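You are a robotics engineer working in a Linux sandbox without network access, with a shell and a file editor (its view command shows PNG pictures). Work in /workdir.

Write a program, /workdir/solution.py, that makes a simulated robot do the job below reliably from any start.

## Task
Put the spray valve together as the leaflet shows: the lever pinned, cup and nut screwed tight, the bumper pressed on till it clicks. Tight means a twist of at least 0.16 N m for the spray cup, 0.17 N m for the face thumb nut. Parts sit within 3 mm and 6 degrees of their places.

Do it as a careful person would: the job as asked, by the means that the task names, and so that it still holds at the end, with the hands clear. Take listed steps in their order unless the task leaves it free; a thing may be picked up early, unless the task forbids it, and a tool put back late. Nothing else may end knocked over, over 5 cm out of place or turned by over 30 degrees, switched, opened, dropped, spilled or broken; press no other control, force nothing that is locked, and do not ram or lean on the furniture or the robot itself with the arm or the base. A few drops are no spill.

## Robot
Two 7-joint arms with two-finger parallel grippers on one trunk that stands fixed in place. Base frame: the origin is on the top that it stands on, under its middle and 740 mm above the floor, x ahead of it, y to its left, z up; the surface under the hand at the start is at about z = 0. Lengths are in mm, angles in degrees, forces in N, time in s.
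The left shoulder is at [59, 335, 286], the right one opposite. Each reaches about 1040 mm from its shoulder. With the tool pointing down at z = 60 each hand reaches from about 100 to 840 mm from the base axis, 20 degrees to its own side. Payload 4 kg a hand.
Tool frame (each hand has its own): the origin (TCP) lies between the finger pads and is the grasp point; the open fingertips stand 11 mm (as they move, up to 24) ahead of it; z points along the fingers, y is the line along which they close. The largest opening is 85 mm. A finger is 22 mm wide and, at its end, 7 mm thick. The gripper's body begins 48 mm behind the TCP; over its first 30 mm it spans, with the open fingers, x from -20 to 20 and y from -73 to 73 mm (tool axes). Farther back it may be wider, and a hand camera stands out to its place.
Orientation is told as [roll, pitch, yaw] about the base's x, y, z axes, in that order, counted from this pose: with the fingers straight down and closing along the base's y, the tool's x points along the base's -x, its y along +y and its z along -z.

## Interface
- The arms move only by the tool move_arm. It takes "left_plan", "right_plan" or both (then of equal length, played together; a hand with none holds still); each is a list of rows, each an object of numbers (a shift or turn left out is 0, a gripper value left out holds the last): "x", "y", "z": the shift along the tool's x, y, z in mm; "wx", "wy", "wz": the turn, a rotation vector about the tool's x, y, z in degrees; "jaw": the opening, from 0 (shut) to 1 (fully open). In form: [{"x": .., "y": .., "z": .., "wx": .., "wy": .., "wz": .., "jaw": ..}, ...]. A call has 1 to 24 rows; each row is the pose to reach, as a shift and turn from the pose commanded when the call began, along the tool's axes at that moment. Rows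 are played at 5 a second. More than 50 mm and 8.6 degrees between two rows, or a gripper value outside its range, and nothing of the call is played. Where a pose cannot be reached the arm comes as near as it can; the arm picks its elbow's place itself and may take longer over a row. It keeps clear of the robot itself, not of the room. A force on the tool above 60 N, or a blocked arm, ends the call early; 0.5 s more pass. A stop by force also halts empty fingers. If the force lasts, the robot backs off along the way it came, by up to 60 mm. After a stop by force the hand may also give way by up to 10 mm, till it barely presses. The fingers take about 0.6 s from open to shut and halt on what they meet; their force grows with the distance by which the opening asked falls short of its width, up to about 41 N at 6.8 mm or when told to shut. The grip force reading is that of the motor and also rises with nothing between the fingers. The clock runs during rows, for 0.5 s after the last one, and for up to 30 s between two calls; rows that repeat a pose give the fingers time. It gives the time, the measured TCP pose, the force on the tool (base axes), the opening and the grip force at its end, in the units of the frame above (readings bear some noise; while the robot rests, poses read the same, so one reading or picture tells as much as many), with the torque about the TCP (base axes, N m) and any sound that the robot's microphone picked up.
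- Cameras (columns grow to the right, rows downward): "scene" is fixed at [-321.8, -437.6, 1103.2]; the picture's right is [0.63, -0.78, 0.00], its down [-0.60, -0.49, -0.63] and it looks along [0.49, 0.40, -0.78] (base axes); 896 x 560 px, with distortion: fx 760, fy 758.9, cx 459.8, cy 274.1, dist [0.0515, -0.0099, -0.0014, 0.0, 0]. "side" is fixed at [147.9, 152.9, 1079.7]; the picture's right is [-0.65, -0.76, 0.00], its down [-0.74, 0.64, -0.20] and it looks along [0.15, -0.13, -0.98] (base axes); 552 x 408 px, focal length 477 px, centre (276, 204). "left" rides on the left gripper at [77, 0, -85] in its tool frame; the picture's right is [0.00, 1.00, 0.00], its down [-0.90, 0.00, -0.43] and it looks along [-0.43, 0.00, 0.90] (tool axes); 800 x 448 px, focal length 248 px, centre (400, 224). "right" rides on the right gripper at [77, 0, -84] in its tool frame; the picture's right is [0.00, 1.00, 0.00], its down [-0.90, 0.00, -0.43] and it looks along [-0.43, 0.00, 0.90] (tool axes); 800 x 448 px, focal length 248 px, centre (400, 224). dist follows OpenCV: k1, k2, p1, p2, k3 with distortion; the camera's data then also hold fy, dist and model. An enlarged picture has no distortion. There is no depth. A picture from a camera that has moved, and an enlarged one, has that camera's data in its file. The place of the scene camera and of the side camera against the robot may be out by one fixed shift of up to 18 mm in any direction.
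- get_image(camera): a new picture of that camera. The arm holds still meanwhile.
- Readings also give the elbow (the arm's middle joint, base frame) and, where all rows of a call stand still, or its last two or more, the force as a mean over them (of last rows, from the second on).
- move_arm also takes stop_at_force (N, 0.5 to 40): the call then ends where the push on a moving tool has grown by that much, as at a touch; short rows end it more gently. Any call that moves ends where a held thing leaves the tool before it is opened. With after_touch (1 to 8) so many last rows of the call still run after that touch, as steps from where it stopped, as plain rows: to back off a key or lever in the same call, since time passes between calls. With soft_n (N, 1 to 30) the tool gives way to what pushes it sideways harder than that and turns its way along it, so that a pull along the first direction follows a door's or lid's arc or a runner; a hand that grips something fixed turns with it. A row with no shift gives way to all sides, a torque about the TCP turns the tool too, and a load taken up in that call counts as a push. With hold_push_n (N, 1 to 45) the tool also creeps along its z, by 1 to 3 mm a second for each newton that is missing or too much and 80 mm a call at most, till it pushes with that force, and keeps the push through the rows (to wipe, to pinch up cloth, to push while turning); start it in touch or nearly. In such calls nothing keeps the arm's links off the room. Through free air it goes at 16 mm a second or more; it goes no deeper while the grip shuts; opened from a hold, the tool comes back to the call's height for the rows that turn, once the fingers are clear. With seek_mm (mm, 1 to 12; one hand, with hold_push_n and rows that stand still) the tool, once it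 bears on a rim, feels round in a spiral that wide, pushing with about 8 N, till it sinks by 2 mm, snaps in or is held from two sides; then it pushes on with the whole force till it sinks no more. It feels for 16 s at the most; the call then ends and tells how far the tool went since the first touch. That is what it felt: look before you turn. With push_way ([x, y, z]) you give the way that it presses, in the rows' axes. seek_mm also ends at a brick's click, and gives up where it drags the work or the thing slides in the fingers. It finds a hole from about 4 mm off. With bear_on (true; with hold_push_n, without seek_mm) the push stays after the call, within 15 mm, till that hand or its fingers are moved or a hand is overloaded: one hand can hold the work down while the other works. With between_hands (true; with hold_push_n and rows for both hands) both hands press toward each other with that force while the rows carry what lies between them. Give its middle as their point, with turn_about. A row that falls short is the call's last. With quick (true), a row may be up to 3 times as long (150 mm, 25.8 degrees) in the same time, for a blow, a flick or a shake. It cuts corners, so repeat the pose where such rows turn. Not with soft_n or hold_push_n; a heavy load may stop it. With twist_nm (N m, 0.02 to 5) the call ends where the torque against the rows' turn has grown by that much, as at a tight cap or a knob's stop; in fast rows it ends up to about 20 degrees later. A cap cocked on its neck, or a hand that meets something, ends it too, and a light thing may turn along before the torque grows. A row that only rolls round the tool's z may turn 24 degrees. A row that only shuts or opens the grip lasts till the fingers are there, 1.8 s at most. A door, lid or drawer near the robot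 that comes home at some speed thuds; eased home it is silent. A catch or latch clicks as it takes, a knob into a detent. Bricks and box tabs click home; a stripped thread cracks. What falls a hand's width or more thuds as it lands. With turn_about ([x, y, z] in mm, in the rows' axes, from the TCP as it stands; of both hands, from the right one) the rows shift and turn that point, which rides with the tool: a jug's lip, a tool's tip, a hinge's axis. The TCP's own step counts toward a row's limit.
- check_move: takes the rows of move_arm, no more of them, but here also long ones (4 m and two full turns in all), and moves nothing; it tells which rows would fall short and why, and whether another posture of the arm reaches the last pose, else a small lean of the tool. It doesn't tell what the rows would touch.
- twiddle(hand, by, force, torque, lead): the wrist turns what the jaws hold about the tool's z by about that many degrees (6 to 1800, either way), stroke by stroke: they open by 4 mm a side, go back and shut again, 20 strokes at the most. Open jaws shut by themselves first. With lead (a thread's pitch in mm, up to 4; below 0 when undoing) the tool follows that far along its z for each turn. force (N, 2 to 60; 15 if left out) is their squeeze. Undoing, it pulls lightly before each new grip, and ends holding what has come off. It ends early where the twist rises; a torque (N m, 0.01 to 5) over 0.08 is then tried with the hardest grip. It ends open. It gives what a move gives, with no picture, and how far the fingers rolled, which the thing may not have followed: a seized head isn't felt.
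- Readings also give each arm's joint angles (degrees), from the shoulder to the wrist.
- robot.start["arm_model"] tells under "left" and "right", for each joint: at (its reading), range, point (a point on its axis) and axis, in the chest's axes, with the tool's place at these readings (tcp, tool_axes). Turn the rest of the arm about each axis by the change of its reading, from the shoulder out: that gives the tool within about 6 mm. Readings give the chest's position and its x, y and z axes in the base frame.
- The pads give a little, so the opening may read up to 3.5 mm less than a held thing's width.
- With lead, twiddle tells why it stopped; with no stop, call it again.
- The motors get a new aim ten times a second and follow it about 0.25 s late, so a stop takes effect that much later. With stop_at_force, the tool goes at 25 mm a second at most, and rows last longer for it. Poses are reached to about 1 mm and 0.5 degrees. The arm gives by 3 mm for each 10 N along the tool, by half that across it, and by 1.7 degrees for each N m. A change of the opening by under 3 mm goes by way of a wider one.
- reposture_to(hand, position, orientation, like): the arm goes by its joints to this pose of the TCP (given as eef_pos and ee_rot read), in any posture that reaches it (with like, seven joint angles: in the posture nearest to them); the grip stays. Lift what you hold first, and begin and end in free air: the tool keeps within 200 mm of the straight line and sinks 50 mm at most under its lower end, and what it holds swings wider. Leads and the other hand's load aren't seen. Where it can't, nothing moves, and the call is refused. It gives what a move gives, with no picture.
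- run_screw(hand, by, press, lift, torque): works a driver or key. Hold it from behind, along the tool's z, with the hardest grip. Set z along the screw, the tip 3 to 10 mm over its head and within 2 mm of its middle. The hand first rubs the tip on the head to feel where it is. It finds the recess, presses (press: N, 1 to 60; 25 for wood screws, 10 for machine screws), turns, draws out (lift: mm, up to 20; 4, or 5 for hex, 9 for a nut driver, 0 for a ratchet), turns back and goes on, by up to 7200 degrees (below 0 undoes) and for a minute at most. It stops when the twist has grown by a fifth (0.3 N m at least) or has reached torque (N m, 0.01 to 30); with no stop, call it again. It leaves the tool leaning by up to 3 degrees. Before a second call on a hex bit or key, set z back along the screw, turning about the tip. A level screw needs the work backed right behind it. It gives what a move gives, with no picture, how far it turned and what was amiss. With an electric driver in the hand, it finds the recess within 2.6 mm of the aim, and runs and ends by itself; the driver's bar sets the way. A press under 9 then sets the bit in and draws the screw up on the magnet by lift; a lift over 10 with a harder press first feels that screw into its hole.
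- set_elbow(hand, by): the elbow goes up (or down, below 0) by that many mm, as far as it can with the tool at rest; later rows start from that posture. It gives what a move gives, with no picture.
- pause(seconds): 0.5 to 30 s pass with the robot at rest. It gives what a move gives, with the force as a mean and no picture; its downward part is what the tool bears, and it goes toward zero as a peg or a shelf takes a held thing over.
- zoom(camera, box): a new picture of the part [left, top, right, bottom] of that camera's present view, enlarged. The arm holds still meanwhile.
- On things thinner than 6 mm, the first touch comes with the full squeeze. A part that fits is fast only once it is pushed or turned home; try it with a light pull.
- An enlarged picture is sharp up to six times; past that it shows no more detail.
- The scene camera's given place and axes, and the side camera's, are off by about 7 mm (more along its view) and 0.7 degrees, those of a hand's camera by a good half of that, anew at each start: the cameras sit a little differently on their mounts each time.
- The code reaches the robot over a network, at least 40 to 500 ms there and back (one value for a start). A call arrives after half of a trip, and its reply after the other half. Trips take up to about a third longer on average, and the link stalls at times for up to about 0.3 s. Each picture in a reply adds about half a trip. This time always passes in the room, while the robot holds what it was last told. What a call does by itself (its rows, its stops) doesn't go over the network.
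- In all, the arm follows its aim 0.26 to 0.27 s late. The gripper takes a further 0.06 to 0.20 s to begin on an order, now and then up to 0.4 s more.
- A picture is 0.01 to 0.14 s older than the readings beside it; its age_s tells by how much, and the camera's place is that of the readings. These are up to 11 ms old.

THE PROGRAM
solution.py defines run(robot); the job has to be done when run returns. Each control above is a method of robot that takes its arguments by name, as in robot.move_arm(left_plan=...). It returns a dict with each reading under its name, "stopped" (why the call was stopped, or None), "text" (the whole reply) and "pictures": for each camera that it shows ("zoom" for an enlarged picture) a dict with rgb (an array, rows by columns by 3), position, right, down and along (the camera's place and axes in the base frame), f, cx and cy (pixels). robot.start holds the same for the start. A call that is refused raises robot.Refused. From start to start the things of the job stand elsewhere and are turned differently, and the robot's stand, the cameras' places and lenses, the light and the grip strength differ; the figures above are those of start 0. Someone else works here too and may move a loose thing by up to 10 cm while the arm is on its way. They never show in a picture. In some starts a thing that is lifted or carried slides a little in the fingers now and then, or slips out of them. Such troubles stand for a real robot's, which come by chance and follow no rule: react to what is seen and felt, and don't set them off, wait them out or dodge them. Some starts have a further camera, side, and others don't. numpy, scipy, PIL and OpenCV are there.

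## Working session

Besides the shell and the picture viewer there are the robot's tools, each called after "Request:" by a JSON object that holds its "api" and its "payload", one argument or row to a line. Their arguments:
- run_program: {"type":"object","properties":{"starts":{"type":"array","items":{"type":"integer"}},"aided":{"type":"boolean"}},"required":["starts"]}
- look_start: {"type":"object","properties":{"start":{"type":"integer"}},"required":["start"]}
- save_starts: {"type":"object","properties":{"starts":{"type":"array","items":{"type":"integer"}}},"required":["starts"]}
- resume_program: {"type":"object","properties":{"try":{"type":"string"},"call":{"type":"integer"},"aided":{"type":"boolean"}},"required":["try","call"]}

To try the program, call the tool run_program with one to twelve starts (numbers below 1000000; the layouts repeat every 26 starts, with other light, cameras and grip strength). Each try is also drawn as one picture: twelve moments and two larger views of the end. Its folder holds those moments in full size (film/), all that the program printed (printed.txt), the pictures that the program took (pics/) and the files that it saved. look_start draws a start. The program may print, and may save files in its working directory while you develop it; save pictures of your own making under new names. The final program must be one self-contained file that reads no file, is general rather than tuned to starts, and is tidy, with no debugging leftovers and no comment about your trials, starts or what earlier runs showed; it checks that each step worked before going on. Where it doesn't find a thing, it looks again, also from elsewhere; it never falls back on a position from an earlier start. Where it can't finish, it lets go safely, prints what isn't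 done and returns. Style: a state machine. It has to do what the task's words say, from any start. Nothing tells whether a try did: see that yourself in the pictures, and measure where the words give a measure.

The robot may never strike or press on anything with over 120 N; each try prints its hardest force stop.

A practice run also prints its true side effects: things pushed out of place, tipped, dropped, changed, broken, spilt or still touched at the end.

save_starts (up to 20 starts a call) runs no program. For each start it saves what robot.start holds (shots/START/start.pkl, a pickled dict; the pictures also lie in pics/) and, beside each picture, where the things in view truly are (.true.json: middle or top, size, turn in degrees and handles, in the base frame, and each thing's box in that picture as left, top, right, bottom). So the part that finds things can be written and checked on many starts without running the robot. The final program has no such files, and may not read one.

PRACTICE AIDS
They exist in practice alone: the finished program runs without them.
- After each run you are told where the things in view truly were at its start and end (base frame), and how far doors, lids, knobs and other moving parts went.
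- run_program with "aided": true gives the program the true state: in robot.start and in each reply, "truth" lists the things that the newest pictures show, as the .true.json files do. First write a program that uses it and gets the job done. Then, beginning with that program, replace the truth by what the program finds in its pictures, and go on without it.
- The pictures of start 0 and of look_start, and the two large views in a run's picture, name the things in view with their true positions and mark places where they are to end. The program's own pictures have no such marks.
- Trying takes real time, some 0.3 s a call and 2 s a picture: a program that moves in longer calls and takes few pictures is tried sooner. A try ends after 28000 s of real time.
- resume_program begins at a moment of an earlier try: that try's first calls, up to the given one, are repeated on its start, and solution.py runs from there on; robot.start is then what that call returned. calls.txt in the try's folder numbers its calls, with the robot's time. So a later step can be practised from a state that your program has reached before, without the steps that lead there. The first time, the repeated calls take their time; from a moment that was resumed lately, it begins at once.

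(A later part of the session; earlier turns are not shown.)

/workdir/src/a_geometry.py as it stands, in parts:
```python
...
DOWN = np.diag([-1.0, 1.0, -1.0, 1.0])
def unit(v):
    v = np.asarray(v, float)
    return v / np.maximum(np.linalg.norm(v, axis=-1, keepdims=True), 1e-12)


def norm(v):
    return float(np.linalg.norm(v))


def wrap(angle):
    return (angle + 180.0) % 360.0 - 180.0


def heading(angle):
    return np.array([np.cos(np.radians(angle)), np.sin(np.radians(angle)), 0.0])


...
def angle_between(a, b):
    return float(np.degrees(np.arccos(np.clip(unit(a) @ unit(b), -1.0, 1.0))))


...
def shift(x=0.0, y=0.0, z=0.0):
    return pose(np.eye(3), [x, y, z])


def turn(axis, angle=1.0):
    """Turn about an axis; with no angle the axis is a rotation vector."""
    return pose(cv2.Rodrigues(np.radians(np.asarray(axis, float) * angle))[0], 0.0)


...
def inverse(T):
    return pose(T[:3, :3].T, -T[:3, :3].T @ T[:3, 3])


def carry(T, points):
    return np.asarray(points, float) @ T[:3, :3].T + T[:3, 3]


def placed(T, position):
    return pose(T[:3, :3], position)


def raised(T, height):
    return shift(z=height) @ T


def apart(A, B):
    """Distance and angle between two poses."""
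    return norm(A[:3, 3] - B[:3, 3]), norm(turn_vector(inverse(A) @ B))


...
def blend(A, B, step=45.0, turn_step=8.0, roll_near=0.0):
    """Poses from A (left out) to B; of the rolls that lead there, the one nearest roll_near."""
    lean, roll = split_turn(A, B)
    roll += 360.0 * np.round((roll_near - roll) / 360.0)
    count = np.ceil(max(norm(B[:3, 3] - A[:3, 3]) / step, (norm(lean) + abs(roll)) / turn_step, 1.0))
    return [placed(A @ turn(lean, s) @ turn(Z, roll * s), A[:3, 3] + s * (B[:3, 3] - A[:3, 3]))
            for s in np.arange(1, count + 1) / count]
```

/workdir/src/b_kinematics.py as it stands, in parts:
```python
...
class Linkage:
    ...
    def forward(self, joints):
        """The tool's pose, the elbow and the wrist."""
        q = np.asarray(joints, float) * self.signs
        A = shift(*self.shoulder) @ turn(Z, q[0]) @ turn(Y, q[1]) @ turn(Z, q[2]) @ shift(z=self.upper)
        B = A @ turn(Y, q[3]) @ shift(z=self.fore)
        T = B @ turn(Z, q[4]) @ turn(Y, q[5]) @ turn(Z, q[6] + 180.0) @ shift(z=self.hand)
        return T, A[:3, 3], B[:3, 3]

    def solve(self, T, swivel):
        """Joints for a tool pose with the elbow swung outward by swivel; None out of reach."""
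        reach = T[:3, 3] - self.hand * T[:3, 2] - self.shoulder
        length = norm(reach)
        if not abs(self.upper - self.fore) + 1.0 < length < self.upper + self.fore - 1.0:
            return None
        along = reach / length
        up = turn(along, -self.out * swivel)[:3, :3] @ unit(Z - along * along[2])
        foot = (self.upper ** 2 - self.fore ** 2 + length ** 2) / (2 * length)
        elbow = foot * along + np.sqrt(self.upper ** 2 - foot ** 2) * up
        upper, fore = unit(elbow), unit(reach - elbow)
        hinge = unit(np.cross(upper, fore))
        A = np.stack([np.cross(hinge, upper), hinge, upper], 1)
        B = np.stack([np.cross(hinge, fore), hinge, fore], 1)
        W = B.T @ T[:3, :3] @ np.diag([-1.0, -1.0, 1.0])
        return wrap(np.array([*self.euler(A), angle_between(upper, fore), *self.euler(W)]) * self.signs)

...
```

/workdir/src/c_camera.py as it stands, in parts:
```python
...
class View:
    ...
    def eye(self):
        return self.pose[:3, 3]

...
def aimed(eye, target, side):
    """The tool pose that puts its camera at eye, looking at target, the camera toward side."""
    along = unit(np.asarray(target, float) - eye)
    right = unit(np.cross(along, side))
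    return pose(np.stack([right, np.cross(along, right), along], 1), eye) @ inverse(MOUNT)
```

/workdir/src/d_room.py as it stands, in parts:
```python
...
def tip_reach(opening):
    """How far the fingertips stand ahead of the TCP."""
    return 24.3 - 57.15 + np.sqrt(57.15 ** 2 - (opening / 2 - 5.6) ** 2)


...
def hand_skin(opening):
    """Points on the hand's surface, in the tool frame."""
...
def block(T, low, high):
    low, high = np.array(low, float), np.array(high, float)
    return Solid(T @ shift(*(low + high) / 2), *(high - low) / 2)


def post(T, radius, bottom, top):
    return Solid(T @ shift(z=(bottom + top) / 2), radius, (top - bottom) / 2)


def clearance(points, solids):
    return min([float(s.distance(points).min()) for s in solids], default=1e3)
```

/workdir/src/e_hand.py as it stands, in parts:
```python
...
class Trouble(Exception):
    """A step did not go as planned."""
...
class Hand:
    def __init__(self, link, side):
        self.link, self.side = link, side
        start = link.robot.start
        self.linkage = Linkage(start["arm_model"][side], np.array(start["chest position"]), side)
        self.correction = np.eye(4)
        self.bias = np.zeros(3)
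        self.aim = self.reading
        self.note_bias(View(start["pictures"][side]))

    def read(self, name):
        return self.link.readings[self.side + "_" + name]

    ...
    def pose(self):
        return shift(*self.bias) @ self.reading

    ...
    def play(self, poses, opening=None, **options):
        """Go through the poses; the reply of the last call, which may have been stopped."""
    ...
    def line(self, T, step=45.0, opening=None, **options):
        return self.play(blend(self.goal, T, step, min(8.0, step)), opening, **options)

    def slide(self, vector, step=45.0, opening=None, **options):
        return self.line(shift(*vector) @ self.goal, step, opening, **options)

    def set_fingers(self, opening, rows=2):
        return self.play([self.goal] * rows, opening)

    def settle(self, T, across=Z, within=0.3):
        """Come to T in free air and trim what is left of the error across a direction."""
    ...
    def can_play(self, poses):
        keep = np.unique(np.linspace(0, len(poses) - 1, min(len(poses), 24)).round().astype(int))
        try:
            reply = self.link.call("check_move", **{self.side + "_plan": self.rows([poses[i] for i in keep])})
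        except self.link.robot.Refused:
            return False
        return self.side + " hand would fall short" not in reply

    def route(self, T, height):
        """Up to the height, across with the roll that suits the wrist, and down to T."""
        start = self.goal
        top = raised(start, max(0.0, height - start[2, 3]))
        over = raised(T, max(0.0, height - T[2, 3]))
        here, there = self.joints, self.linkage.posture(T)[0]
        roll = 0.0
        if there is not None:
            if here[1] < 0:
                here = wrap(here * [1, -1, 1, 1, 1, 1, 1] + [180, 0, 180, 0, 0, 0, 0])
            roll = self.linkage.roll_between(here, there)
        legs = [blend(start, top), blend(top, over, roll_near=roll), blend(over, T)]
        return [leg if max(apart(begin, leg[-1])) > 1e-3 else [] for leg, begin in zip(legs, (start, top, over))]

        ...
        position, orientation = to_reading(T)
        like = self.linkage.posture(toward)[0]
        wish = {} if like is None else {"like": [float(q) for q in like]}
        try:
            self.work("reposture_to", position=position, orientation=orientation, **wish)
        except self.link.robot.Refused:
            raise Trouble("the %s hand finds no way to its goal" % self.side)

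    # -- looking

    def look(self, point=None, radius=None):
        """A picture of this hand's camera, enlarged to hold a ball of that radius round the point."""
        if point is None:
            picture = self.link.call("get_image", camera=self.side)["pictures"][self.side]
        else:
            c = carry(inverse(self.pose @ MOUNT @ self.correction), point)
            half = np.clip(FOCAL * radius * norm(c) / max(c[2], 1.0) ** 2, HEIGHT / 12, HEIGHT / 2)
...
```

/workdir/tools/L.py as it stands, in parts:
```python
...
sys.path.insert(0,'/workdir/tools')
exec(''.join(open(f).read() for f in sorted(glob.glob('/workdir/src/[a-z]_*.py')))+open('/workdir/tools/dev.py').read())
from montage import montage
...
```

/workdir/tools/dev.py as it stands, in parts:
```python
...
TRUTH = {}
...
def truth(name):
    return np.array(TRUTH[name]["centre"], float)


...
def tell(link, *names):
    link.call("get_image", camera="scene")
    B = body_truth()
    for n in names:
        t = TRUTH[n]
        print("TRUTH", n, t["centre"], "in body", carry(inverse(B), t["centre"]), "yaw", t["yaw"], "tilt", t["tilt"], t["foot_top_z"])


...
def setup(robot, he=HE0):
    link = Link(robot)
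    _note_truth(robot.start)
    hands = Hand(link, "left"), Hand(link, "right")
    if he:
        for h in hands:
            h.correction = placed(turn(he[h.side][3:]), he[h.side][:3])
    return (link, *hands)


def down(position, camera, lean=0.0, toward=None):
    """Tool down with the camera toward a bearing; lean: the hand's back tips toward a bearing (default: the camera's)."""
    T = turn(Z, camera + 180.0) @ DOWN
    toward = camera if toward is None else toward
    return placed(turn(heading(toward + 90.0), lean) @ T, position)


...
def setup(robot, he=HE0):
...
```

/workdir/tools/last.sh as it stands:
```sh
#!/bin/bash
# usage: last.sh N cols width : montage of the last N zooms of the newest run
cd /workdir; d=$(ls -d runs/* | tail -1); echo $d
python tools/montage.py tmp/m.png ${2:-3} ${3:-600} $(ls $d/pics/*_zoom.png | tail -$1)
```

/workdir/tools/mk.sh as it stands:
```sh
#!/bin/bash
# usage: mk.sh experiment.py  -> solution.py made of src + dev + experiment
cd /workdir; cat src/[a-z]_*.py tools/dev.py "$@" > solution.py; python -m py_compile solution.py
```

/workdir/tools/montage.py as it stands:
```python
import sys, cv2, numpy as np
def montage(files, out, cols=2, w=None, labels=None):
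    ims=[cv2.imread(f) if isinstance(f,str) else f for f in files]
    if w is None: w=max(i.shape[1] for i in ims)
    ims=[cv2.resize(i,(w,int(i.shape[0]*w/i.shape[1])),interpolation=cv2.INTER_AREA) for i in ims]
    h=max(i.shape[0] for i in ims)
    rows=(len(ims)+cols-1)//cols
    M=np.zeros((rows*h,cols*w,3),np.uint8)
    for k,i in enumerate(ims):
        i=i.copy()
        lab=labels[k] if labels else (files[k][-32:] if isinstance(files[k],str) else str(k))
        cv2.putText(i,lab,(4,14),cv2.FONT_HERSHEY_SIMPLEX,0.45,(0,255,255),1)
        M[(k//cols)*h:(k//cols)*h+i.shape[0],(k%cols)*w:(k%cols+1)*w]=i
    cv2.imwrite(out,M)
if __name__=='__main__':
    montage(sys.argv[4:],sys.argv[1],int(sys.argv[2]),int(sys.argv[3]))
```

View /workdir/tmp/m.png

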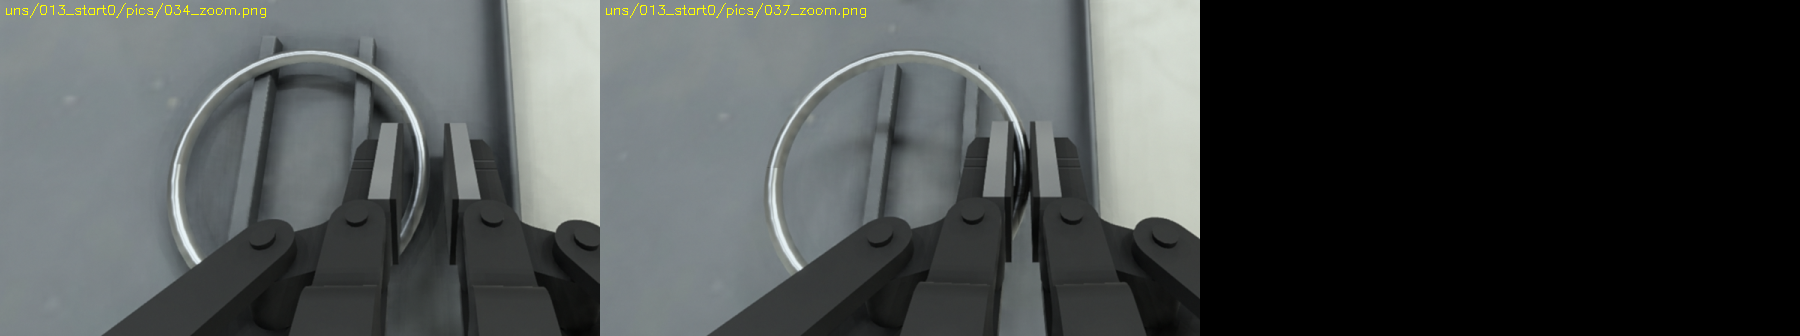

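```bash
cd /workdir
python - <<'E'
s=open('/workdir/src/b_kinematics.py').read()
a=s.index('        return wrap(np.array([*self.euler(A)')
s=s[:a]+'''        joints = wrap(np.array([*self.euler(A), angle_between(upper, fore), *self.euler(W)]) * self.signs)
        return self.mirrored(joints) if upper[:2] @ reach[:2] < 0 else joints

    @staticmethod
    def mirrored(joints):
        """The same posture with the shoulder turned round."""
        return wrap(joints * [1, -1, 1, 1, 1, 1, 1] + [180, 0, 180, 0, 0, 0, 0])

    @staticmethod
    def euler(R):
        return np.degrees([np.arctan2(R[1, 2], R[0, 2]), np.arccos(np.clip(R[2, 2], -1, 1)),
                           np.arctan2(R[2, 1], -R[2, 0])])

    def margin(self, joints):
        """Degrees to the nearest end of a joint's range."""
        return float(np.min([joints - self.limits[:, 0], self.limits[:, 1] - joints]))

    def posture(self, T):
        """A natural posture for a tool pose, elbow up and a little out, and its margin."""
        best, best_score = (None, -180.0), -np.inf
        for swivel in (15, 0, 30, 45, -15):
            joints = self.solve(T, swivel)
            if joints is None:
                break
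            margin = self.margin(joints) - 0.2 * abs(swivel - 15)
            if margin > best_score:
                best, best_score = (joints, margin), margin
            if margin >= 12.0:
                break
        return best

    def sweep(self, A, start, B, goal):
        """The tool's poses and the joints from A to B while the joints go straight from start to goal."""
        if norm(self.mirrored(goal) - start) < norm(goal - start):
            goal = self.mirrored(goal)
        shares = np.linspace(0, 1, 7)
        rough = [self.forward(start + s * (goal - start))[0] for s in shares]
        misses = A[:3, 3] - rough[0][:3, 3], B[:3, 3] - rough[-1][:3, 3]
        steps = np.array([apart(P, Q) for P, Q in zip(rough, rough[1:])])
        rows = np.concatenate([[0], np.cumsum(np.maximum((steps / [42.0, 7.4]).max(1), 1e-3))])
        shares = np.interp(np.linspace(0, rows[-1], int(rows[-1]) + 2), rows, shares)[1:]
        joints = [start + s * (goal - start) for s in shares]
        poses = [shift(*(1 - s) * misses[0] + s * misses[1]) @ self.forward(q)[0] for s, q in zip(shares, joints)]
        return poses[:-1] + [B], joints

    def balls(self, joints):
        """Points along the upper arm and the forearm."""
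        _, elbow, wrist = self.forward(joints)
        return np.vstack([np.linspace(self.shoulder, elbow, 8)[2:], np.linspace(elbow, wrist, 7)])
'''
open('/workdir/src/b_kinematics.py','w').write(s)

s=open('/workdir/src/d_room.py').read()
s+='''

class Crowd:
    """Balls of one radius."""

    def __init__(self, centres, radius):
        self.centres, self.radius = centres, radius

    def distance(self, points):
        return np.linalg.norm(points[:, None] - self.centres, axis=2).min(1) - self.radius


def body_solids(B, top=180.0):
    return [block(B, [-75, -60, 0], [75, 60, 16]), post(B, 15, 16, 114), block(B, [-15, -15, 114], [15, 15, 156]),
            block(B, [0, -15, 116], [25, 15, 146]), block(B, [15, -12.5, 150], [44, 12.5, 164]), post(B, 14, 156, top)]


def tray_solids(T):
    rims = [block(T, [-170, y - 6, 0], [170, y + 6, 14]) for y in (-124, 124)]
    rims += [block(T, [x - 6, -130, 0], [x + 6, 130, 14]) for x in (-164, 164)]
    return rims + [block(T, [-170, -130, 0], [170, 130, 4])]


def leaflet_solids(T):
    """T: the middle of the front foot, x pointing into the leaflet."""
    return [block(T @ turn(Y, 20.0), [0, -212, -10], [40, 212, 285]), block(T, [96, -212, 0], [200, 212, 265])]


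class Room:
    """What stands about, by name."""

    def __init__(self):
        self.things = {"table": [block(np.eye(4), [-2000, -2000, -500], [2000, 2000, 0])],
                       "trunk": [post(np.eye(4), 58, 0, 125), block(np.eye(4), [-110, -45, 115], [100, 45, 150]),
                                 post(np.eye(4), 32, 0, 1500), post(shift(60, 330), 60, 0, 340),
                                 post(shift(60, -330), 60, 0, 340)]}

    def solids(self, without=()):
        return [solid for name, solids in self.things.items() if name not in without for solid in solids]
'''
open('/workdir/src/d_room.py','w').write(s)

s=open('/workdir/src/e_hand.py').read()
s=s.replace('''    def __init__(self, link, side):
        self.link, self.side = link, side
''','''    def __init__(self, link, room, side):
        self.link, self.room, self.side = link, room, side
        self.other = None
        self.load = np.zeros((0, 3))
''')
a=s.index('    def route(self, T, height):'); b=s.index('    # -- looking')
s=s[:a]+'''    def solids(self):
        """This arm and hand, as an obstacle to the other."""
        T = self.pose
        return [Crowd(self.linkage.balls(self.joints), 62.0), post(T, 55, -350, -165),
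                block(T, [-55, -60, -170], [97, 60, -80]), block(T, [-20, -75, -80], [20, 75, -15]),
                block(T, [-11, -self.opening / 2 - 14, -15], [11, self.opening / 2 + 14, 24])]

    def room_at(self, T, joints, skin, solids):
        """How much room the hand and the arm have at a pose."""
        return min(clearance(carry(T, skin), solids), clearance(self.linkage.balls(joints)[3:], solids) - 50.0)

    def upright(self, T, height, roll):
        """The pose above T with the tool straight down and the last joint at about roll."""
        spot = np.array([*T[:2, 3], height])
        away = (spot - self.linkage.shoulder) * [1, 1, 0]
        spot += unit(away) * (np.clip(norm(away), 270.0, 600.0) - norm(away))
        joints = self.linkage.solve(placed(DOWN, spot), 15.0)
        joints[6] = np.clip(roll, -150.0, 150.0)
        return placed(self.linkage.forward(joints)[0], spot), joints

    def ways(self, T):
        """Ways to T, the short ones first, each a list of stops (pose and joints)."""
        here, there = (self.goal, self.joints), (T, self.linkage.posture(T)[0])
        if there[1] is None:
            return

        def lifted(stop, height):
            if stop[0][2, 3] >= height:
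                return []
            P = raised(stop[0], height - stop[0][2, 3])
            joints, margin = self.linkage.posture(P)
            near = joints is not None and margin > 6.0 and abs(joints[6] - stop[1][6]) < 90.0
            return [(P, joints) if near else self.upright(P, height, stop[1][6])]

        yield [here, there]
        for height in (120.0, 230.0, 290.0, 350.0):
            yield [here, *lifted(here, height), *lifted(there, height), there]
        for height in (320.0, 400.0):
            yield [here, *lifted(here, 290.0), self.upright(here[0], height, here[1][6]),
                   self.upright(T, height, there[1][6]), *lifted(there, 290.0), there]

    def clear_way(self, stops, skin, solids):
        """The poses along the stops, or None if the hand would come too near to something."""
        poses, joints = [stops[0][0]], [stops[0][1]]
        for (A, _), (B, goal) in zip(stops, stops[1:]):
            more_poses, more_joints = self.linkage.sweep(A, joints[-1], B, goal)
            poses, joints = poses + more_poses + [B], joints + more_joints + more_joints[-1:]
        travelled = np.concatenate([[0], np.cumsum([np.dot(apart(P, Q), [1, 2]) for P, Q in zip(poses, poses[1:])])])
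        first, last = (self.room_at(poses[i], joints[i], skin, solids) for i in (0, -1))
        for P, q, gone in zip(poses, joints, travelled):
            wanted = min(25.0, first + 0.15 * gone, last + 0.15 * (travelled[-1] - gone)) - 2.0
            if self.room_at(P, q, skin, solids) < wanted:
                return None
        rows = []
        for P, Q in zip(poses, poses[1:]):
            rows += blend(P, Q, 49.0, 8.5)
        return rows

    def travel(self, T, opening=None):
        """Go to T by a way that keeps clear of the room and of the other arm."""
        width = max(self.opening, opening or 0.0)
        skin = np.vstack([hand_skin(width)[::3], self.load])
        solids = self.room.solids() + self.other.solids()
        for stops in self.ways(T):
            poses = self.clear_way(stops, skin, solids)
            if poses and self.can_play(poses):
                self.play(poses, opening)
                distance, angle = apart(self.pose, T)
                if distance < 8.0 and angle < 4.0:
                    return
                break
        raise Trouble("the %s hand finds no way to its goal" % self.side)

'''+s[b:]
open('/workdir/src/e_hand.py','w').write(s)

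s=open('/workdir/tools/dev.py').read()
s=s.replace('''    hands = Hand(link, "left"), Hand(link, "right")
''','''    room = Room()
    hands = Hand(link, room, "left"), Hand(link, room, "right")
    hands[0].other, hands[1].other = hands[1], hands[0]
''')
s+='''

def furnish(room, skip=()):
    for name, t in TRUTH.items():
        T = shift(t["centre"][0], t["centre"][1]) @ turn(Z, t["yaw"])
        room.things.pop(name, None)
        if name in skip:
            continue
        if name == "body":
            room.things[name] = body_solids(T)
        elif name.startswith("tray"):
            room.things[name] = tray_solids(T @ turn(Z, 90))
        elif name == "leaflet":
            room.things[name] = leaflet_solids(T @ turn(Z, 90) @ shift(-96))
        elif name == "lever":
            room.things[name] = [block(T, [-18, -61, 4], [18, 61, 28])] if t["centre"][2] < 40 else [block(T, [-18, -8, 40], [18, 8, 164])]
        else:
            room.things[name] = [post(T, max(t["size"][0], t["size"][2] if t["tilt"] > 45 else 0) / 2, *t["foot_top_z"])]
'''
open('/workdir/tools/dev.py','w').write(s)
E
cat > exp/e2.py <<'E'

def run(robot):
    link, L, R = setup(robot)
    tell(link, "body")
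    furnish(L.room)
    B2 = shift(329.5, 126.3)
    c = truth("ring")
    P = down([0, 0, 0], 180, 45, 0)
    Q = placed(P, [0, 39.0, -9.5] - carry(P, [-11, 0, 24.3]))
    ring = shift(c[0], c[1], 14.5) @ turn(Z, 90)
    P = ring @ Q
    L.travel(raised(P, 40), 13)
    L.line(raised(P, 12), 15)
    L.line(raised(P, -3), 3, stop_at_force=3)
    L.slide([0, 0, 0.7])
    L.look(c, 50)
    L.set_fingers(0, 1)
    held = inverse(L.pose) @ ring
    furnish(L.room, ["ring"])
    L.load = carry(held, [42 * heading(a) for a in range(0, 360, 20)])
    L.slide([0, 0, 30], 10)
    L.look(carry(L.pose @ held, [0, 0, 0]), 50)
    def at(z, dx, dy, g, phi, chi):
        return B2 @ shift(dx, dy, z) @ turn(Z, g - 90) @ turn(X, -phi) @ turn(Y, chi) @ inverse(held)
    W = [[195,14.5,0,105,0,0],[160,14.5,0,105,0,0],[146,13.5,1,107,2,2],[134,5,6,114,8,2],[107,6,4,113,19,2],[90,5,7,119,15,5],[80,-3,8,145,8,7],[42,-4,4,145,6,10],[32,0,0,145,3,10]]
    L.travel(at(*W[0]))
    R.travel(aimed(carry(B2, [-100, -190, 260]), carry(B2, [0, 0, 100]), -Z), 85)
    R.look(carry(B2, [0, 0, 190]), 70)
    L.look(carry(B2, [14, 0, 190]), 50)
    tell(link, "ring")
    path = []
    for a, b in zip(W, W[1:]):
        path += blend(at(*a), at(*b), 10, 5)
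    L.play(path, stop_at_force=6)
    R.look(carry(B2, [0, 0, 50]), 70)
    L.slide([0, 0, -14], 3, stop_at_force=3)
    R.look(carry(B2, [0, 0, 40]), 70)
    tell(link, "ring")
    L.slide([0, 0, 1])
    L.set_fingers(12, 3)
    L.look(carry(B2, [0, 0, 18]), 50)
    L.line(L.goal @ shift(z=-25), 8)
    R.look(carry(B2, [0, 0, 30]), 70)
    tell(link, "ring", "body")
    L.line(L.goal @ shift(y=40, z=-80))
E
tools/mk.sh exp/e2.py
```

```text
(no output)
```

Request:
{"api": "resume_program", "payload": {
  "try": "011_start0",
  "call": 16,
  "aided": true
}}

```text
start 0: the program ran to its end; ended at 71 s after 34 calls; force stops 0; side effects: none; picture: runs/014_start0/film.png
truly, at the start (base frame, mm): spray valve body middle [421.0, 144.0, 90.0], turned 163.0 degrees; hold-open ring middle [414.0, 519.0, 15.0], turned -91.0 degrees; valve cartridge middle [291.0, 403.0, 19.0], turned -1.0 degrees; squeeze lever middle [358.0, -79.0, 20.0], turned -90.0 degrees; pivot pin middle [299.0, 510.0, 18.0], turned -91.0 degrees; mesh strainer middle [502.0, 287.0, 7.0], turned 71.0 degrees; flow restrictor middle [541.0, 225.0, 5.0], turned 80.0 degrees; face gasket middle [380.0, -190.0, 15.0], turned -90.0 degrees; spray face middle [261.0, 35.0, 6.0], turned -53.0 degrees; spray cup middle [274.0, -230.0, 27.0], turned -7.0 degrees; face thumb nut middle [490.0, -33.0, 12.0], turned -107.0 degrees; rubber bumper middle [510.0, 381.0, 15.0], turned -46.0 degrees; spray valve leaflet middle [672.0, 149.0, 133.0], turned -90.0 degrees; grey parts tray middle [390.0, -135.0, 7.0], turned -90.0 degrees; grey parts tray middle [383.0, 459.0, 9.0], turned -91.0 degrees
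truly, at the end (base frame, mm): spray valve body middle [330.0, 126.0, 90.0], turned 0.0 degrees; hold-open ring middle [329.0, 126.0, 22.0], turned -124.0 degrees; valve cartridge middle [291.0, 403.0, 19.0], turned -1.0 degrees; squeeze lever middle [358.0, -79.0, 20.0], turned -90.0 degrees; pivot pin middle [299.0, 510.0, 18.0], turned -91.0 degrees; mesh strainer middle [502.0, 287.0, 7.0], turned 71.0 degrees; flow restrictor middle [541.0, 225.0, 5.0], turned 80.0 degrees; spray face middle [261.0, 35.0, 6.0], turned -53.0 degrees; spray cup middle [274.0, -230.0, 27.0], turned -7.0 degrees; face thumb nut middle [490.0, -33.0, 12.0], turned -107.0 degrees; rubber bumper middle [510.0, 381.0, 15.0], turned -46.0 degrees; grey parts tray middle [383.0, 459.0, 9.0], turned -91.0 degrees; grey parts tray middle [390.0, -135.0, 7.0], turned -90.0 degrees; spray valve leaflet middle [672.0, 149.0, 133.0], turned -90.0 degrees
p=[374.6, 528.7, 59.0] r=[0.1, 44.9, 90.0] F=[0.1, 0.3, -0.1] M=[0.01, 0.01, 0.01] w=6.5 g=40 q=[-63, 55, -18, 90, -13, 71, 147] t=36 (1.8s)
#10 zoom left
#12 mv l24  p=[377.3, 222.6, 229.7] r=[0.4, 44.9, 29.1] F=[0.7, -0.2, 0.7] M=[0.02, -0.03, -0.01] w=6.5 g=40 q=[-22, 42, -38, 86, -5, 92, 136] t=42 (6.5s)
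#13 mv l7  p=[342.3, 167.7, 208.4] r=[0.4, 45.1, 15.1] F=[0.0, 0.0, -0.1] M=[0.05, -0.02, 0.02] w=6.5 g=40 q=[-11, 44, -40, 89, -2, 89, 136] t=44 (2.8s)
#15 mv r24  p=[360.7, -88.7, 230.7] r=[10.9, -13.5, -24.0] F=[-0.8, -0.3, -0.2] M=[0.01, 0.0, 0.01] w=85.3 g=0 q=[37, 6, -8, 118, 14, 41, 101] t=49 (6.6s)
#16 mv r24  p=[278.9, 31.6, 220.8] r=[-0.2, -27.6, 62.4] F=[0.9, -0.1, -0.5] M=[-0.01, 0.0, -0.01] w=85.3 g=0 q=[27, 8, -33, 124, 8, 21, 176] t=55 (7.2s)
#17 zoom right
#18 zoom left
#19 get_image scene
TRUTH ring [344.0, 128.0, 195.0] in body [ 14.   2. 195.] yaw -165.0 tilt 2 [191.0, 199.0]
#20 mv l24 {'stop_at_force': 6} p=[298.9, 166.4, 78.2] r=[-12.2, 52.2, 45.2] F=[-0.8, -0.3, -0.4] M=[0.02, -0.02, 0.0] w=6.5 g=40 q=[-35, 56, -39, 121, -17, 42, 146] t=63 (9.4s)
#21 mv l5 {'stop_at_force': 6} p=[303.0, 158.4, 42.5] r=[-5.3, 54.8, 50.7] F=[0.1, 0.5, 0.5] M=[0.02, 0.02, -0.02] w=6.5 g=40 q=[-31, 62, -35, 117, -17, 43, 145] t=65 (3.6s)
#22 zoom right
#23 mv l5 {'stop_at_force': 3} p=[303.1, 158.6, 42.2] r=[-5.4, 54.8, 50.7] F=[-0.4, -0.4, 1.4] M=[0.0, 0.01, -0.03] w=6.5 g=40 q=[-31, 62, -35, 117, -16, 43, 145] t=66 (1.5s) STOP: stopped in row 2 (left hand): the force on the tool changed by as much as was asked
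#24 zoom right
#25 get_image scene
TRUTH ring [329.0, 127.0, 33.0] in body [-1.  1. 33.] yaw -125.0 tilt 11 [19.0, 46.0]
#26 mv l1  p=[303.0, 158.8, 43.3] r=[-5.4, 54.8, 50.7] F=[-0.2, -0.1, -1.0] M=[-0.03, 0.04, 0.01] w=6.5 g=40 q=[-31, 62, -35, 117, -17, 43, 144] t=67 (1.2s)
#27 mv l3  p=[303.1, 158.8, 43.3] r=[-5.4, 54.8, 50.7] F=[0.5, 0.6, -0.3] M=[0.02, 0.03, 0.0] w=12.2 g=0 q=[-31, 62, -35, 117, -17, 43, 145] t=68 (1.7s)
#28 zoom left
#29 mv l4  p=[314.0, 176.3, 56.5] r=[-5.4, 54.7, 50.7] F=[-0.2, 1.2, 0.2] M=[0.0, 0.01, 0.02] w=12.2 g=0 q=[-32, 60, -35, 115, -16, 48, 144] t=70 (1.2s)
#30 zoom right
#31 get_image scene
TRUTH ring [329.0, 126.0, 22.0] in body [-1.  0. 22.] yaw -124.0 tilt 0 [19.0, 24.0]
TRUTH body [330.0, 126.0, 90.0] in body [ 0.  0. 90.] yaw 0.0 tilt 0 [0.0, 180.0]
#32 mv l2  p=[317.9, 256.9, 100.8] r=[-5.5, 54.7, 50.7] F=[0.1, -0.6, 0.3] M=[-0.04, 0.02, 0.01] w=12.2 g=0 q=[-42, 53, -33, 111, -12, 62, 146] t=71 (1.0s)
```

```bash
cd /workdir; tools/last.sh 9; head -22 $(ls -d runs/* | tail -1)/printed.txt | cut -c1-250
```

```text
runs/014_start0
#1 get_image scene
TRUTH body [330.0, 126.0, 90.0] in body [ 0.  0. 90.] yaw 0.0 tilt 0 [0.0, 180.0]
#3 mv l8  p=[376.0, 527.9, 70.8] r=[0.0, 45.1, 90.0] F=[0.9, 0.6, 0.5] M=[0.02, 0.01, 0.0] w=13.3 g=0 q=[-63, 54, -18, 89, -14, 72, 146] t=29 (1.8s)
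#4 mv l2  p=[375.4, 528.6, 42.5] r=[0.1, 45.1, 90.0] F=[-0.5, 0.7, 0.6] M=[0.02, -0.04, -0.02] w=13.3 g=0 q=[-63, 57, -17, 89, -13, 70, 147] t=30 (0.8s)
#5 mv l5 {'stop_at_force': 3} p=[374.6, 528.5, 29.0] r=[0.0, 45.0, 90.0] F=[-0.2, 0.2, 0.7] M=[-0.01, -0.01, -0.04] w=13.3 g=0 q=[-63, 59, -17, 89, -13, 68, 148] t=32 (2.6s) STOP: stopped in row 5 (left hand): the force on the tool changed by as much
#6 mv l1  p=[374.5, 528.3, 29.8] r=[0.0, 45.0, 90.0] F=[0.1, -0.1, 1.2] M=[-0.02, 0.01, 0.0] w=13.3 g=0 q=[-63, 59, -17, 89, -13, 68, 148] t=33 (2.2s)
#7 zoom left
#8 mv l1  p=[374.4, 528.3, 29.7] r=[0.1, 45.0, 90.0] F=[-0.4, 0.9, -0.1] M=[-0.01, 0.02, 0.04] w=6.5 g=39 q=[-63, 59, -17, 89, -13, 68, 148] t=34 (1.5s)
#9 mv l3  p=[374.6, 528.7, 59.0] r=[0.1, 44.9, 90.0] F=[0.1, 0.3, -0.1] M=[0.01, 0.01, 0.01] w=6.5 g=40 q=[-63, 55, -18, 90, -13, 71, 147] t=36 (1.8s)
#10 zoom left
#12 mv l24  p=[377.3, 222.6, 229.7] r=[0.4, 44.9, 29.1] F=[0.7, -0.2, 0.7] M=[0.02, -0.03, -0.01] w=6.5 g=40 q=[-22, 42, -38, 86, -5, 92, 136] t=42 (6.5s)
#13 mv l7  p=[342.3, 167.7, 208.4] r=[0.4, 45.1, 15.1] F=[0.0, 0.0, -0.1] M=[0.05, -0.02, 0.02] w=6.5 g=40 q=[-11, 44, -40, 89, -2, 89, 136] t=44 (2.8s)
#15 mv r24  p=[360.7, -88.7, 230.7] r=[10.9, -13.5, -24.0] F=[-0.8, -0.3, -0.2] M=[0.01, 0.0, 0.01] w=85.3 g=0 q=[37, 6, -8, 118, 14, 41, 101] t=49 (6.6s)
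#16 mv r24  p=[278.9, 31.6, 220.8] r=[-0.2, -27.6, 62.4] F=[0.9, -0.1, -0.5] M=[-0.01, 0.0, -0.01] w=85.3 g=0 q=[27, 8, -33, 124, 8, 21, 176] t=55 (7.2s)
#17 zoom right
#18 zoom left
#19 get_image scene
TRUTH ring [344.0, 128.0, 195.0] in body [ 14.   2. 195.] yaw -165.0 tilt 2 [191.0, 199.0]
#20 mv l24 {'stop_at_force': 6} p=[298.9, 166.4, 78.2] r=[-12.2, 52.2, 45.2] F=[-0.8, -0.3, -0.4] M=[0.02, -0.02, 0.0] w=6.5 g=40 q=[-35, 56, -39, 121, -17, 42, 146] t=63 (9.4s)
#21 mv l5 {'stop_at_force': 6} p=[303.0, 158.4, 42.5] r=[-5.3, 54.8, 50.7] F=[0.1, 0.5, 0.5] M=[0.02, 0.02, -0.02] w=6.5 g=40 q=[-31, 62, -35, 117, -17, 43, 145] t=65 (3.6s)
#22 zoom right
#23 mv l5 {'stop_at_force': 3} p=[303.1, 158.6, 42.2] r=[-5.4, 54.8, 50.7] F=[-0.4, -0.4, 1.4] M=[0.0, 0.01, -0.03] w=6.5 g=40 q=[-31, 62, -35, 117, -16, 43, 145] t=66 (1.5s) STOP: stopped in row 2 (left hand): the force on the tool changed by as muc
```

View /workdir/tmp/m.png

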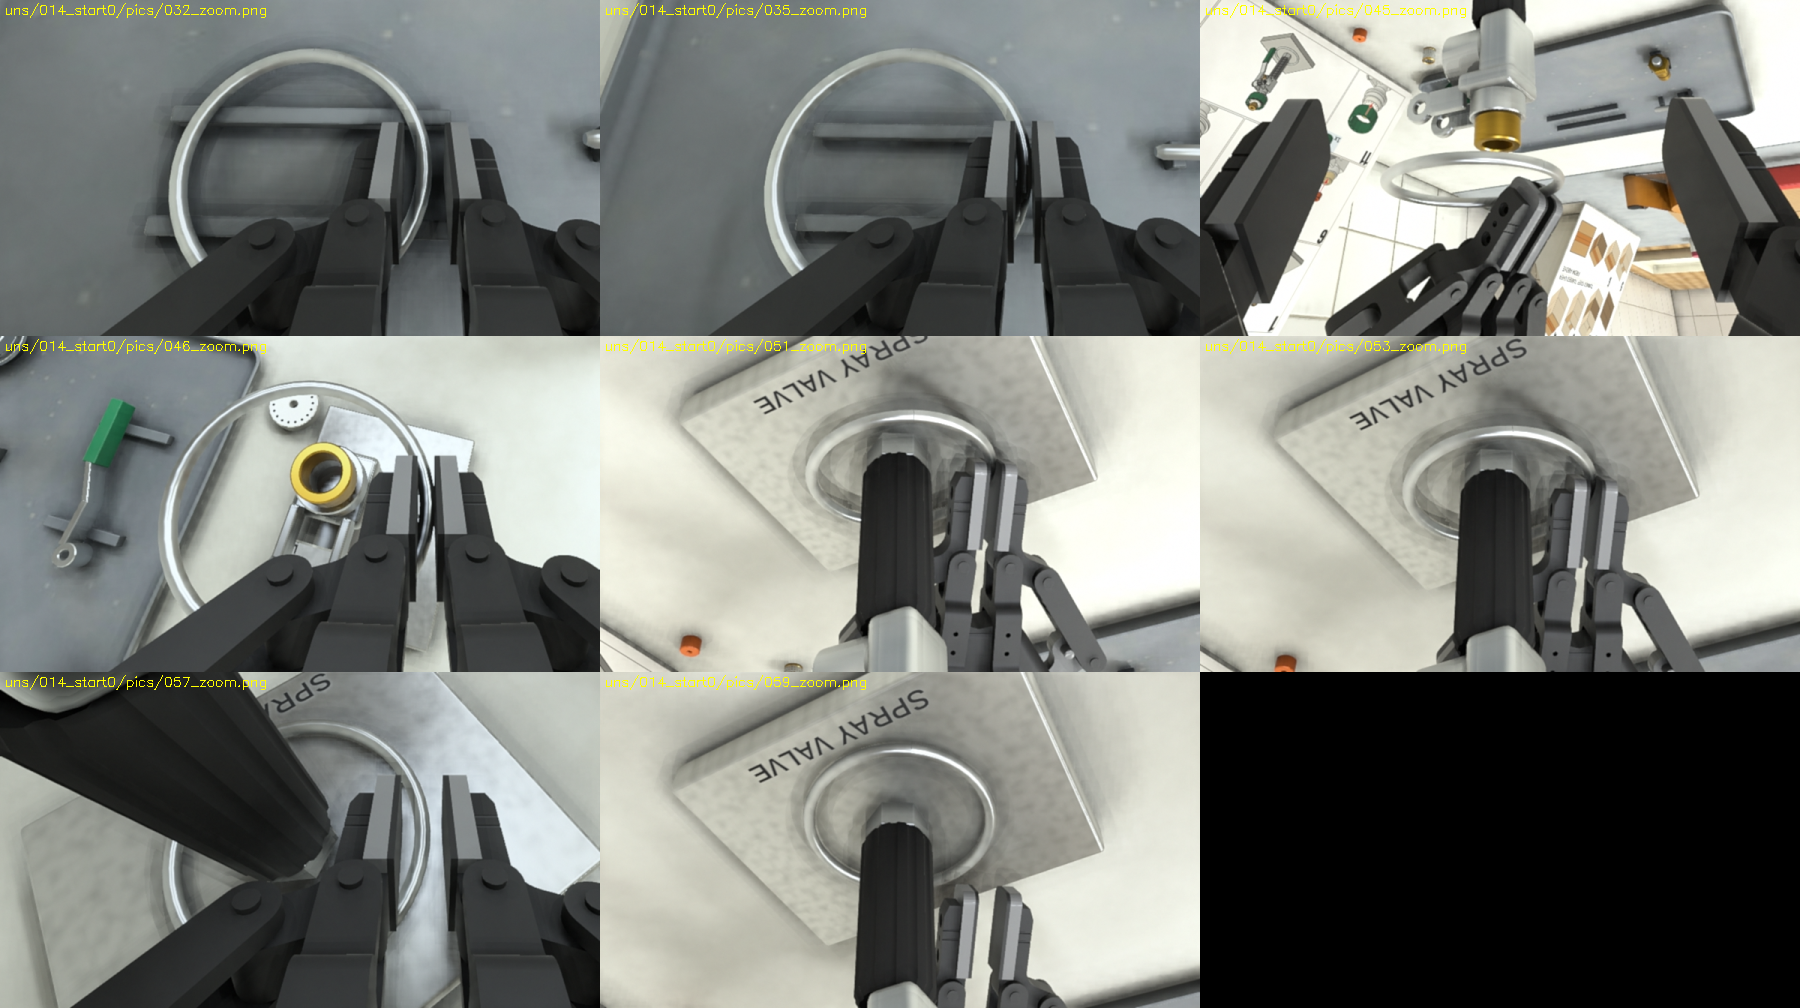

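```bash
cd /workdir
tail -2 runs/014_start0/calls.txt
cat > exp/e3.py <<'E'

def run(robot):
    link, L, R = setup(robot)
    tell(link, "body")
    furnish(L.room)
    B2 = shift(329.5, 126.3)
    c = truth("cartridge")
    R.travel(aimed(carry(B2, [60, -170, 230]), carry(B2, [30, 0, 131]), -Z), 85)
    C = shift(*c) @ turn(Z, 89)
    P = down([0, 0, 0], 0, 35, 180)
    Q = placed(P, [-12, 0, -6] - carry(P, [0, 0, tip_reach(21)]))
    P = C @ Q
    L.travel(P @ shift(z=-45), 34)
    L.look(c, 25)
    L.line(P, 15, stop_at_force=5)
    L.look(c, 25)
    L.set_fingers(0, 1)
    held = inverse(L.pose) @ C
    furnish(L.room, ["cartridge"])
    L.slide([0, 0, 30], 10)
    L.look(carry(L.pose @ held, [0, 0, 0]), 25)
    at = lambda gap: B2 @ shift(25 + gap + 18, 0, 131) @ turn(Z, 180) @ inverse(held)
    L.travel(at(22))
    L.settle(at(3), X)
    R.look(carry(B2, [35, 0, 135]), 35)
    L.look(carry(B2, [35, 0, 135]), 35)
    tell(link, "cartridge")
    L.slide([-8, 0, 0], 2, stop_at_force=8)
    R.look(carry(B2, [35, 0, 135]), 35)
    L.slide([-5, 0, 0], 2, stop_at_force=8)
    L.slide([-5, 0, 0], 2, stop_at_force=8)
    R.look(carry(B2, [35, 0, 135]), 35)
    tell(link, "cartridge", "body")
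    L.set_fingers(30, 2)
    L.slide([30, 0, 0], 10)
    R.look(carry(B2, [35, 0, 135]), 35)
    tell(link, "cartridge", "body")
    L.set_fingers(0, 1)
    P = down([0, 0, 0], 180, 35, 0)
    push = lambda x: B2 @ placed(P, [x, 0, 131] - carry(P, [11, 0, tip_reach(0)]))
    L.line(push(52), 10)
    L.line(push(36), 2, stop_at_force=8)
    R.look(carry(B2, [35, 0, 135]), 35)
    tell(link, "cartridge", "body")
    L.slide([25, 0, 0], 10)
    R.look(carry(B2, [35, 0, 135]), 35)
    tell(link, "cartridge", "body")
E
tools/mk.sh exp/e3.py
```

```text
49 69.9 s get_image
50 70.9 s move_arm
```

Request:
{"api": "resume_program", "payload": {
  "try": "014_start0",
  "call": 50,
  "aided": true
}}

```text
start 0: the program crashed; ended at 75 s after 10 calls; force stops 0; side effects: none; picture: runs/015_start0/film.png
truly, at the start (base frame, mm): spray valve body middle [421.0, 144.0, 90.0], turned 163.0 degrees; hold-open ring middle [414.0, 519.0, 15.0], turned -91.0 degrees; valve cartridge middle [291.0, 403.0, 19.0], turned -1.0 degrees; squeeze lever middle [358.0, -79.0, 20.0], turned -90.0 degrees; pivot pin middle [299.0, 510.0, 18.0], turned -91.0 degrees; mesh strainer middle [502.0, 287.0, 7.0], turned 71.0 degrees; flow restrictor middle [541.0, 225.0, 5.0], turned 80.0 degrees; face gasket middle [380.0, -190.0, 15.0], turned -90.0 degrees; spray face middle [261.0, 35.0, 6.0], turned -53.0 degrees; spray cup middle [274.0, -230.0, 27.0], turned -7.0 degrees; face thumb nut middle [490.0, -33.0, 12.0], turned -107.0 degrees; rubber bumper middle [510.0, 381.0, 15.0], turned -46.0 degrees; spray valve leaflet middle [672.0, 149.0, 133.0], turned -90.0 degrees; grey parts tray middle [390.0, -135.0, 7.0], turned -90.0 degrees; grey parts tray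 middle [383.0, 459.0, 9.0], turned -91.0 degrees
truly, at the end (base frame, mm): spray valve body middle [330.0, 126.0, 90.0], turned 0.0 degrees; hold-open ring middle [329.0, 126.0, 22.0], turned -124.0 degrees; valve cartridge middle [291.0, 403.0, 19.0], turned -1.0 degrees; squeeze lever middle [358.0, -79.0, 20.0], turned -90.0 degrees; pivot pin middle [299.0, 510.0, 18.0], turned -91.0 degrees; mesh strainer middle [502.0, 287.0, 7.0], turned 71.0 degrees; flow restrictor middle [541.0, 225.0, 5.0], turned 80.0 degrees; face gasket middle [380.0, -190.0, 15.0], turned -90.0 degrees; spray face middle [261.0, 35.0, 6.0], turned -53.0 degrees; spray cup middle [274.0, -230.0, 27.0], turned -7.0 degrees; face thumb nut middle [490.0, -33.0, 12.0], turned -107.0 degrees; rubber bumper middle [510.0, 381.0, 15.0], turned -46.0 degrees; grey parts tray middle [383.0, 459.0, 9.0], turned -91.0 degrees; grey parts tray middle [390.0, -135.0, 7.0], turned -90.0 degrees; spray valve leaflet middle [672.0, 149.0, 133.0], turned -90.0 degrees
#1 get_image scene
TRUTH body [330.0, 126.0, 90.0] in body [ 0.  0. 90.] yaw 0.0 tilt 0 [0.0, 180.0]
#2 check right: right hand would fall short: row 14, 15, 16, 17, 18, 19, 20, 21, 22, 23 (row 14: joint 7 at its end (1 is at the shoulder); short by 2.0 mm and 112.0 degrees; another posture of the arm reaches the last pose)
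#3 check right: right hand would fall short: row 14, 15, 16, 17, 18, 19, 20, 21, 22, 23 (row 14: joint 7 at its end (1 is at the shoulder); short by 2.0 mm and 112.0 degrees; another posture of the arm reaches the last pose)
#4 check right: right hand would fall short: row 13, 14, 15, 16, 17, 18, 19, 20, 21, 22 (row 13: joint 7 at its end (1 is at the shoulder); short by 2.0 mm and 119.0 degrees; another posture of the arm reaches the last pose)
#5 check right: right hand would fall short: row 13, 14, 15, 16, 17, 18, 19, 20, 21, 22 (row 13: joint 6, 7 at its end (1 is at the shoulder); short by 3.0 mm and 117.0 degrees; another posture of the arm reaches the last pose)
#6 check right: right hand would fall short: row 13, 14, 15, 16, 17, 18, 19, 20, 21 (row 13: joint 6, 7 at its end (1 is at the shoulder); short by 4.0 mm and 119.0 degrees; another posture of the arm reaches the last pose)
#7 check right: right hand would fall short: row 13, 14, 15, 16, 17, 18, 19, 20, 21, 22 (row 13: joint 6, 7 at its end (1 is at the shoulder); short by 4.0 mm and 123.0 degrees; another posture of the arm reaches the last pose)
#8 check right: right hand would fall short: row 13, 14, 15, 16, 17, 18, 19, 20, 21, 22 (row 13: joint 6, 7 at its end (1 is at the shoulder); short by 4.0 mm and 126.0 degrees; another posture of the arm reaches the last pose)
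Traceback (most recent call last):
  File "solution.py", line 722, in run
    R.travel(aimed(carry(B2, [60, -170, 230]), carry(B2, [30, 0, 131]), -Z), 85)
    ~~~~~~~~^^^^^^^^^^^^^^^^^^^^^^^^^^^^^^^^^^^^^^^^^^^^^^^^^^^^^^^^^^^^^^^^^^^^
  File "solution.py", line 574, in travel
    raise Trouble("the %s hand finds no way to its goal" % self.side)
<run_path>.Trouble: the right hand finds no way to its goal
```

```bash
cd /workdir; tools/last.sh 9; head -32 $(ls -d runs/* | tail -1)/printed.txt | cut -c1-250
```

```text
runs/015_start0
#1 get_image scene
TRUTH body [330.0, 126.0, 90.0] in body [ 0.  0. 90.] yaw 0.0 tilt 0 [0.0, 180.0]
#2 check right: right hand would fall short: row 14, 15, 16, 17, 18, 19, 20, 21, 22, 23 (row 14: joint 7 at its end (1 is at the shoulder); short by 2.0 mm and 112.0 degrees; another posture of the arm reaches the last pose)
#3 check right: right hand would fall short: row 14, 15, 16, 17, 18, 19, 20, 21, 22, 23 (row 14: joint 7 at its end (1 is at the shoulder); short by 2.0 mm and 112.0 degrees; another posture of the arm reaches the last pose)
#4 check right: right hand would fall short: row 13, 14, 15, 16, 17, 18, 19, 20, 21, 22 (row 13: joint 7 at its end (1 is at the shoulder); short by 2.0 mm and 119.0 degrees; another posture of the arm reaches the last pose)
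#5 check right: right hand would fall short: row 13, 14, 15, 16, 17, 18, 19, 20, 21, 22 (row 13: joint 6, 7 at its end (1 is at the shoulder); short by 3.0 mm and 117.0 degrees; another posture of the arm reaches the last pose)
#6 check right: right hand would fall short: row 13, 14, 15, 16, 17, 18, 19, 20, 21 (row 13: joint 6, 7 at its end (1 is at the shoulder); short by 4.0 mm and 119.0 degrees; another posture of the arm reaches the last pose)
#7 check right: right hand would fall short: row 13, 14, 15, 16, 17, 18, 19, 20, 21, 22 (row 13: joint 6, 7 at its end (1 is at the shoulder); short by 4.0 mm and 123.0 degrees; another posture of the arm reaches the last pose)
#8 check right: right hand would fall short: row 13, 14, 15, 16, 17, 18, 19, 20, 21, 22 (row 13: joint 6, 7 at its end (1 is at the shoulder); short by 4.0 mm and 126.0 degrees; another posture of the arm reaches the last pose)
Traceback (most recent call last):
  File "solution.py", line 722, in run
    R.travel(aimed(carry(B2, [60, -170, 230]), carry(B2, [30, 0, 131]), -Z), 85)
    ~~~~~~~~^^^^^^^^^^^^^^^^^^^^^^^^^^^^^^^^^^^^^^^^^^^^^^^^^^^^^^^^^^^^^^^^^^^^
  File "solution.py", line 574, in travel
    raise Trouble("the %s hand finds no way to its goal" % self.side)
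<run_path>.Trouble: the right hand finds no way to its goal
ls: cannot access 'runs/015_start0/pics/*_zoom.png': No such file or directory
Traceback (most recent call last):
  File "/workdir/tools/montage.py", line 16, in <module>
    montage(sys.argv[4:],sys.argv[1],int(sys.argv[2]),int(sys.argv[3]))
    ~~~~~~~^^^^^^^^^^^^^^^^^^^^^^^^^^^^^^^^^^^^^^^^^^^^^^^^^^^^^^^^^^^^
  File "/workdir/tools/montage.py", line 6, in montage
    h=max(i.shape[0] for i in ims)
ValueError: max() iterable argument is empty
```

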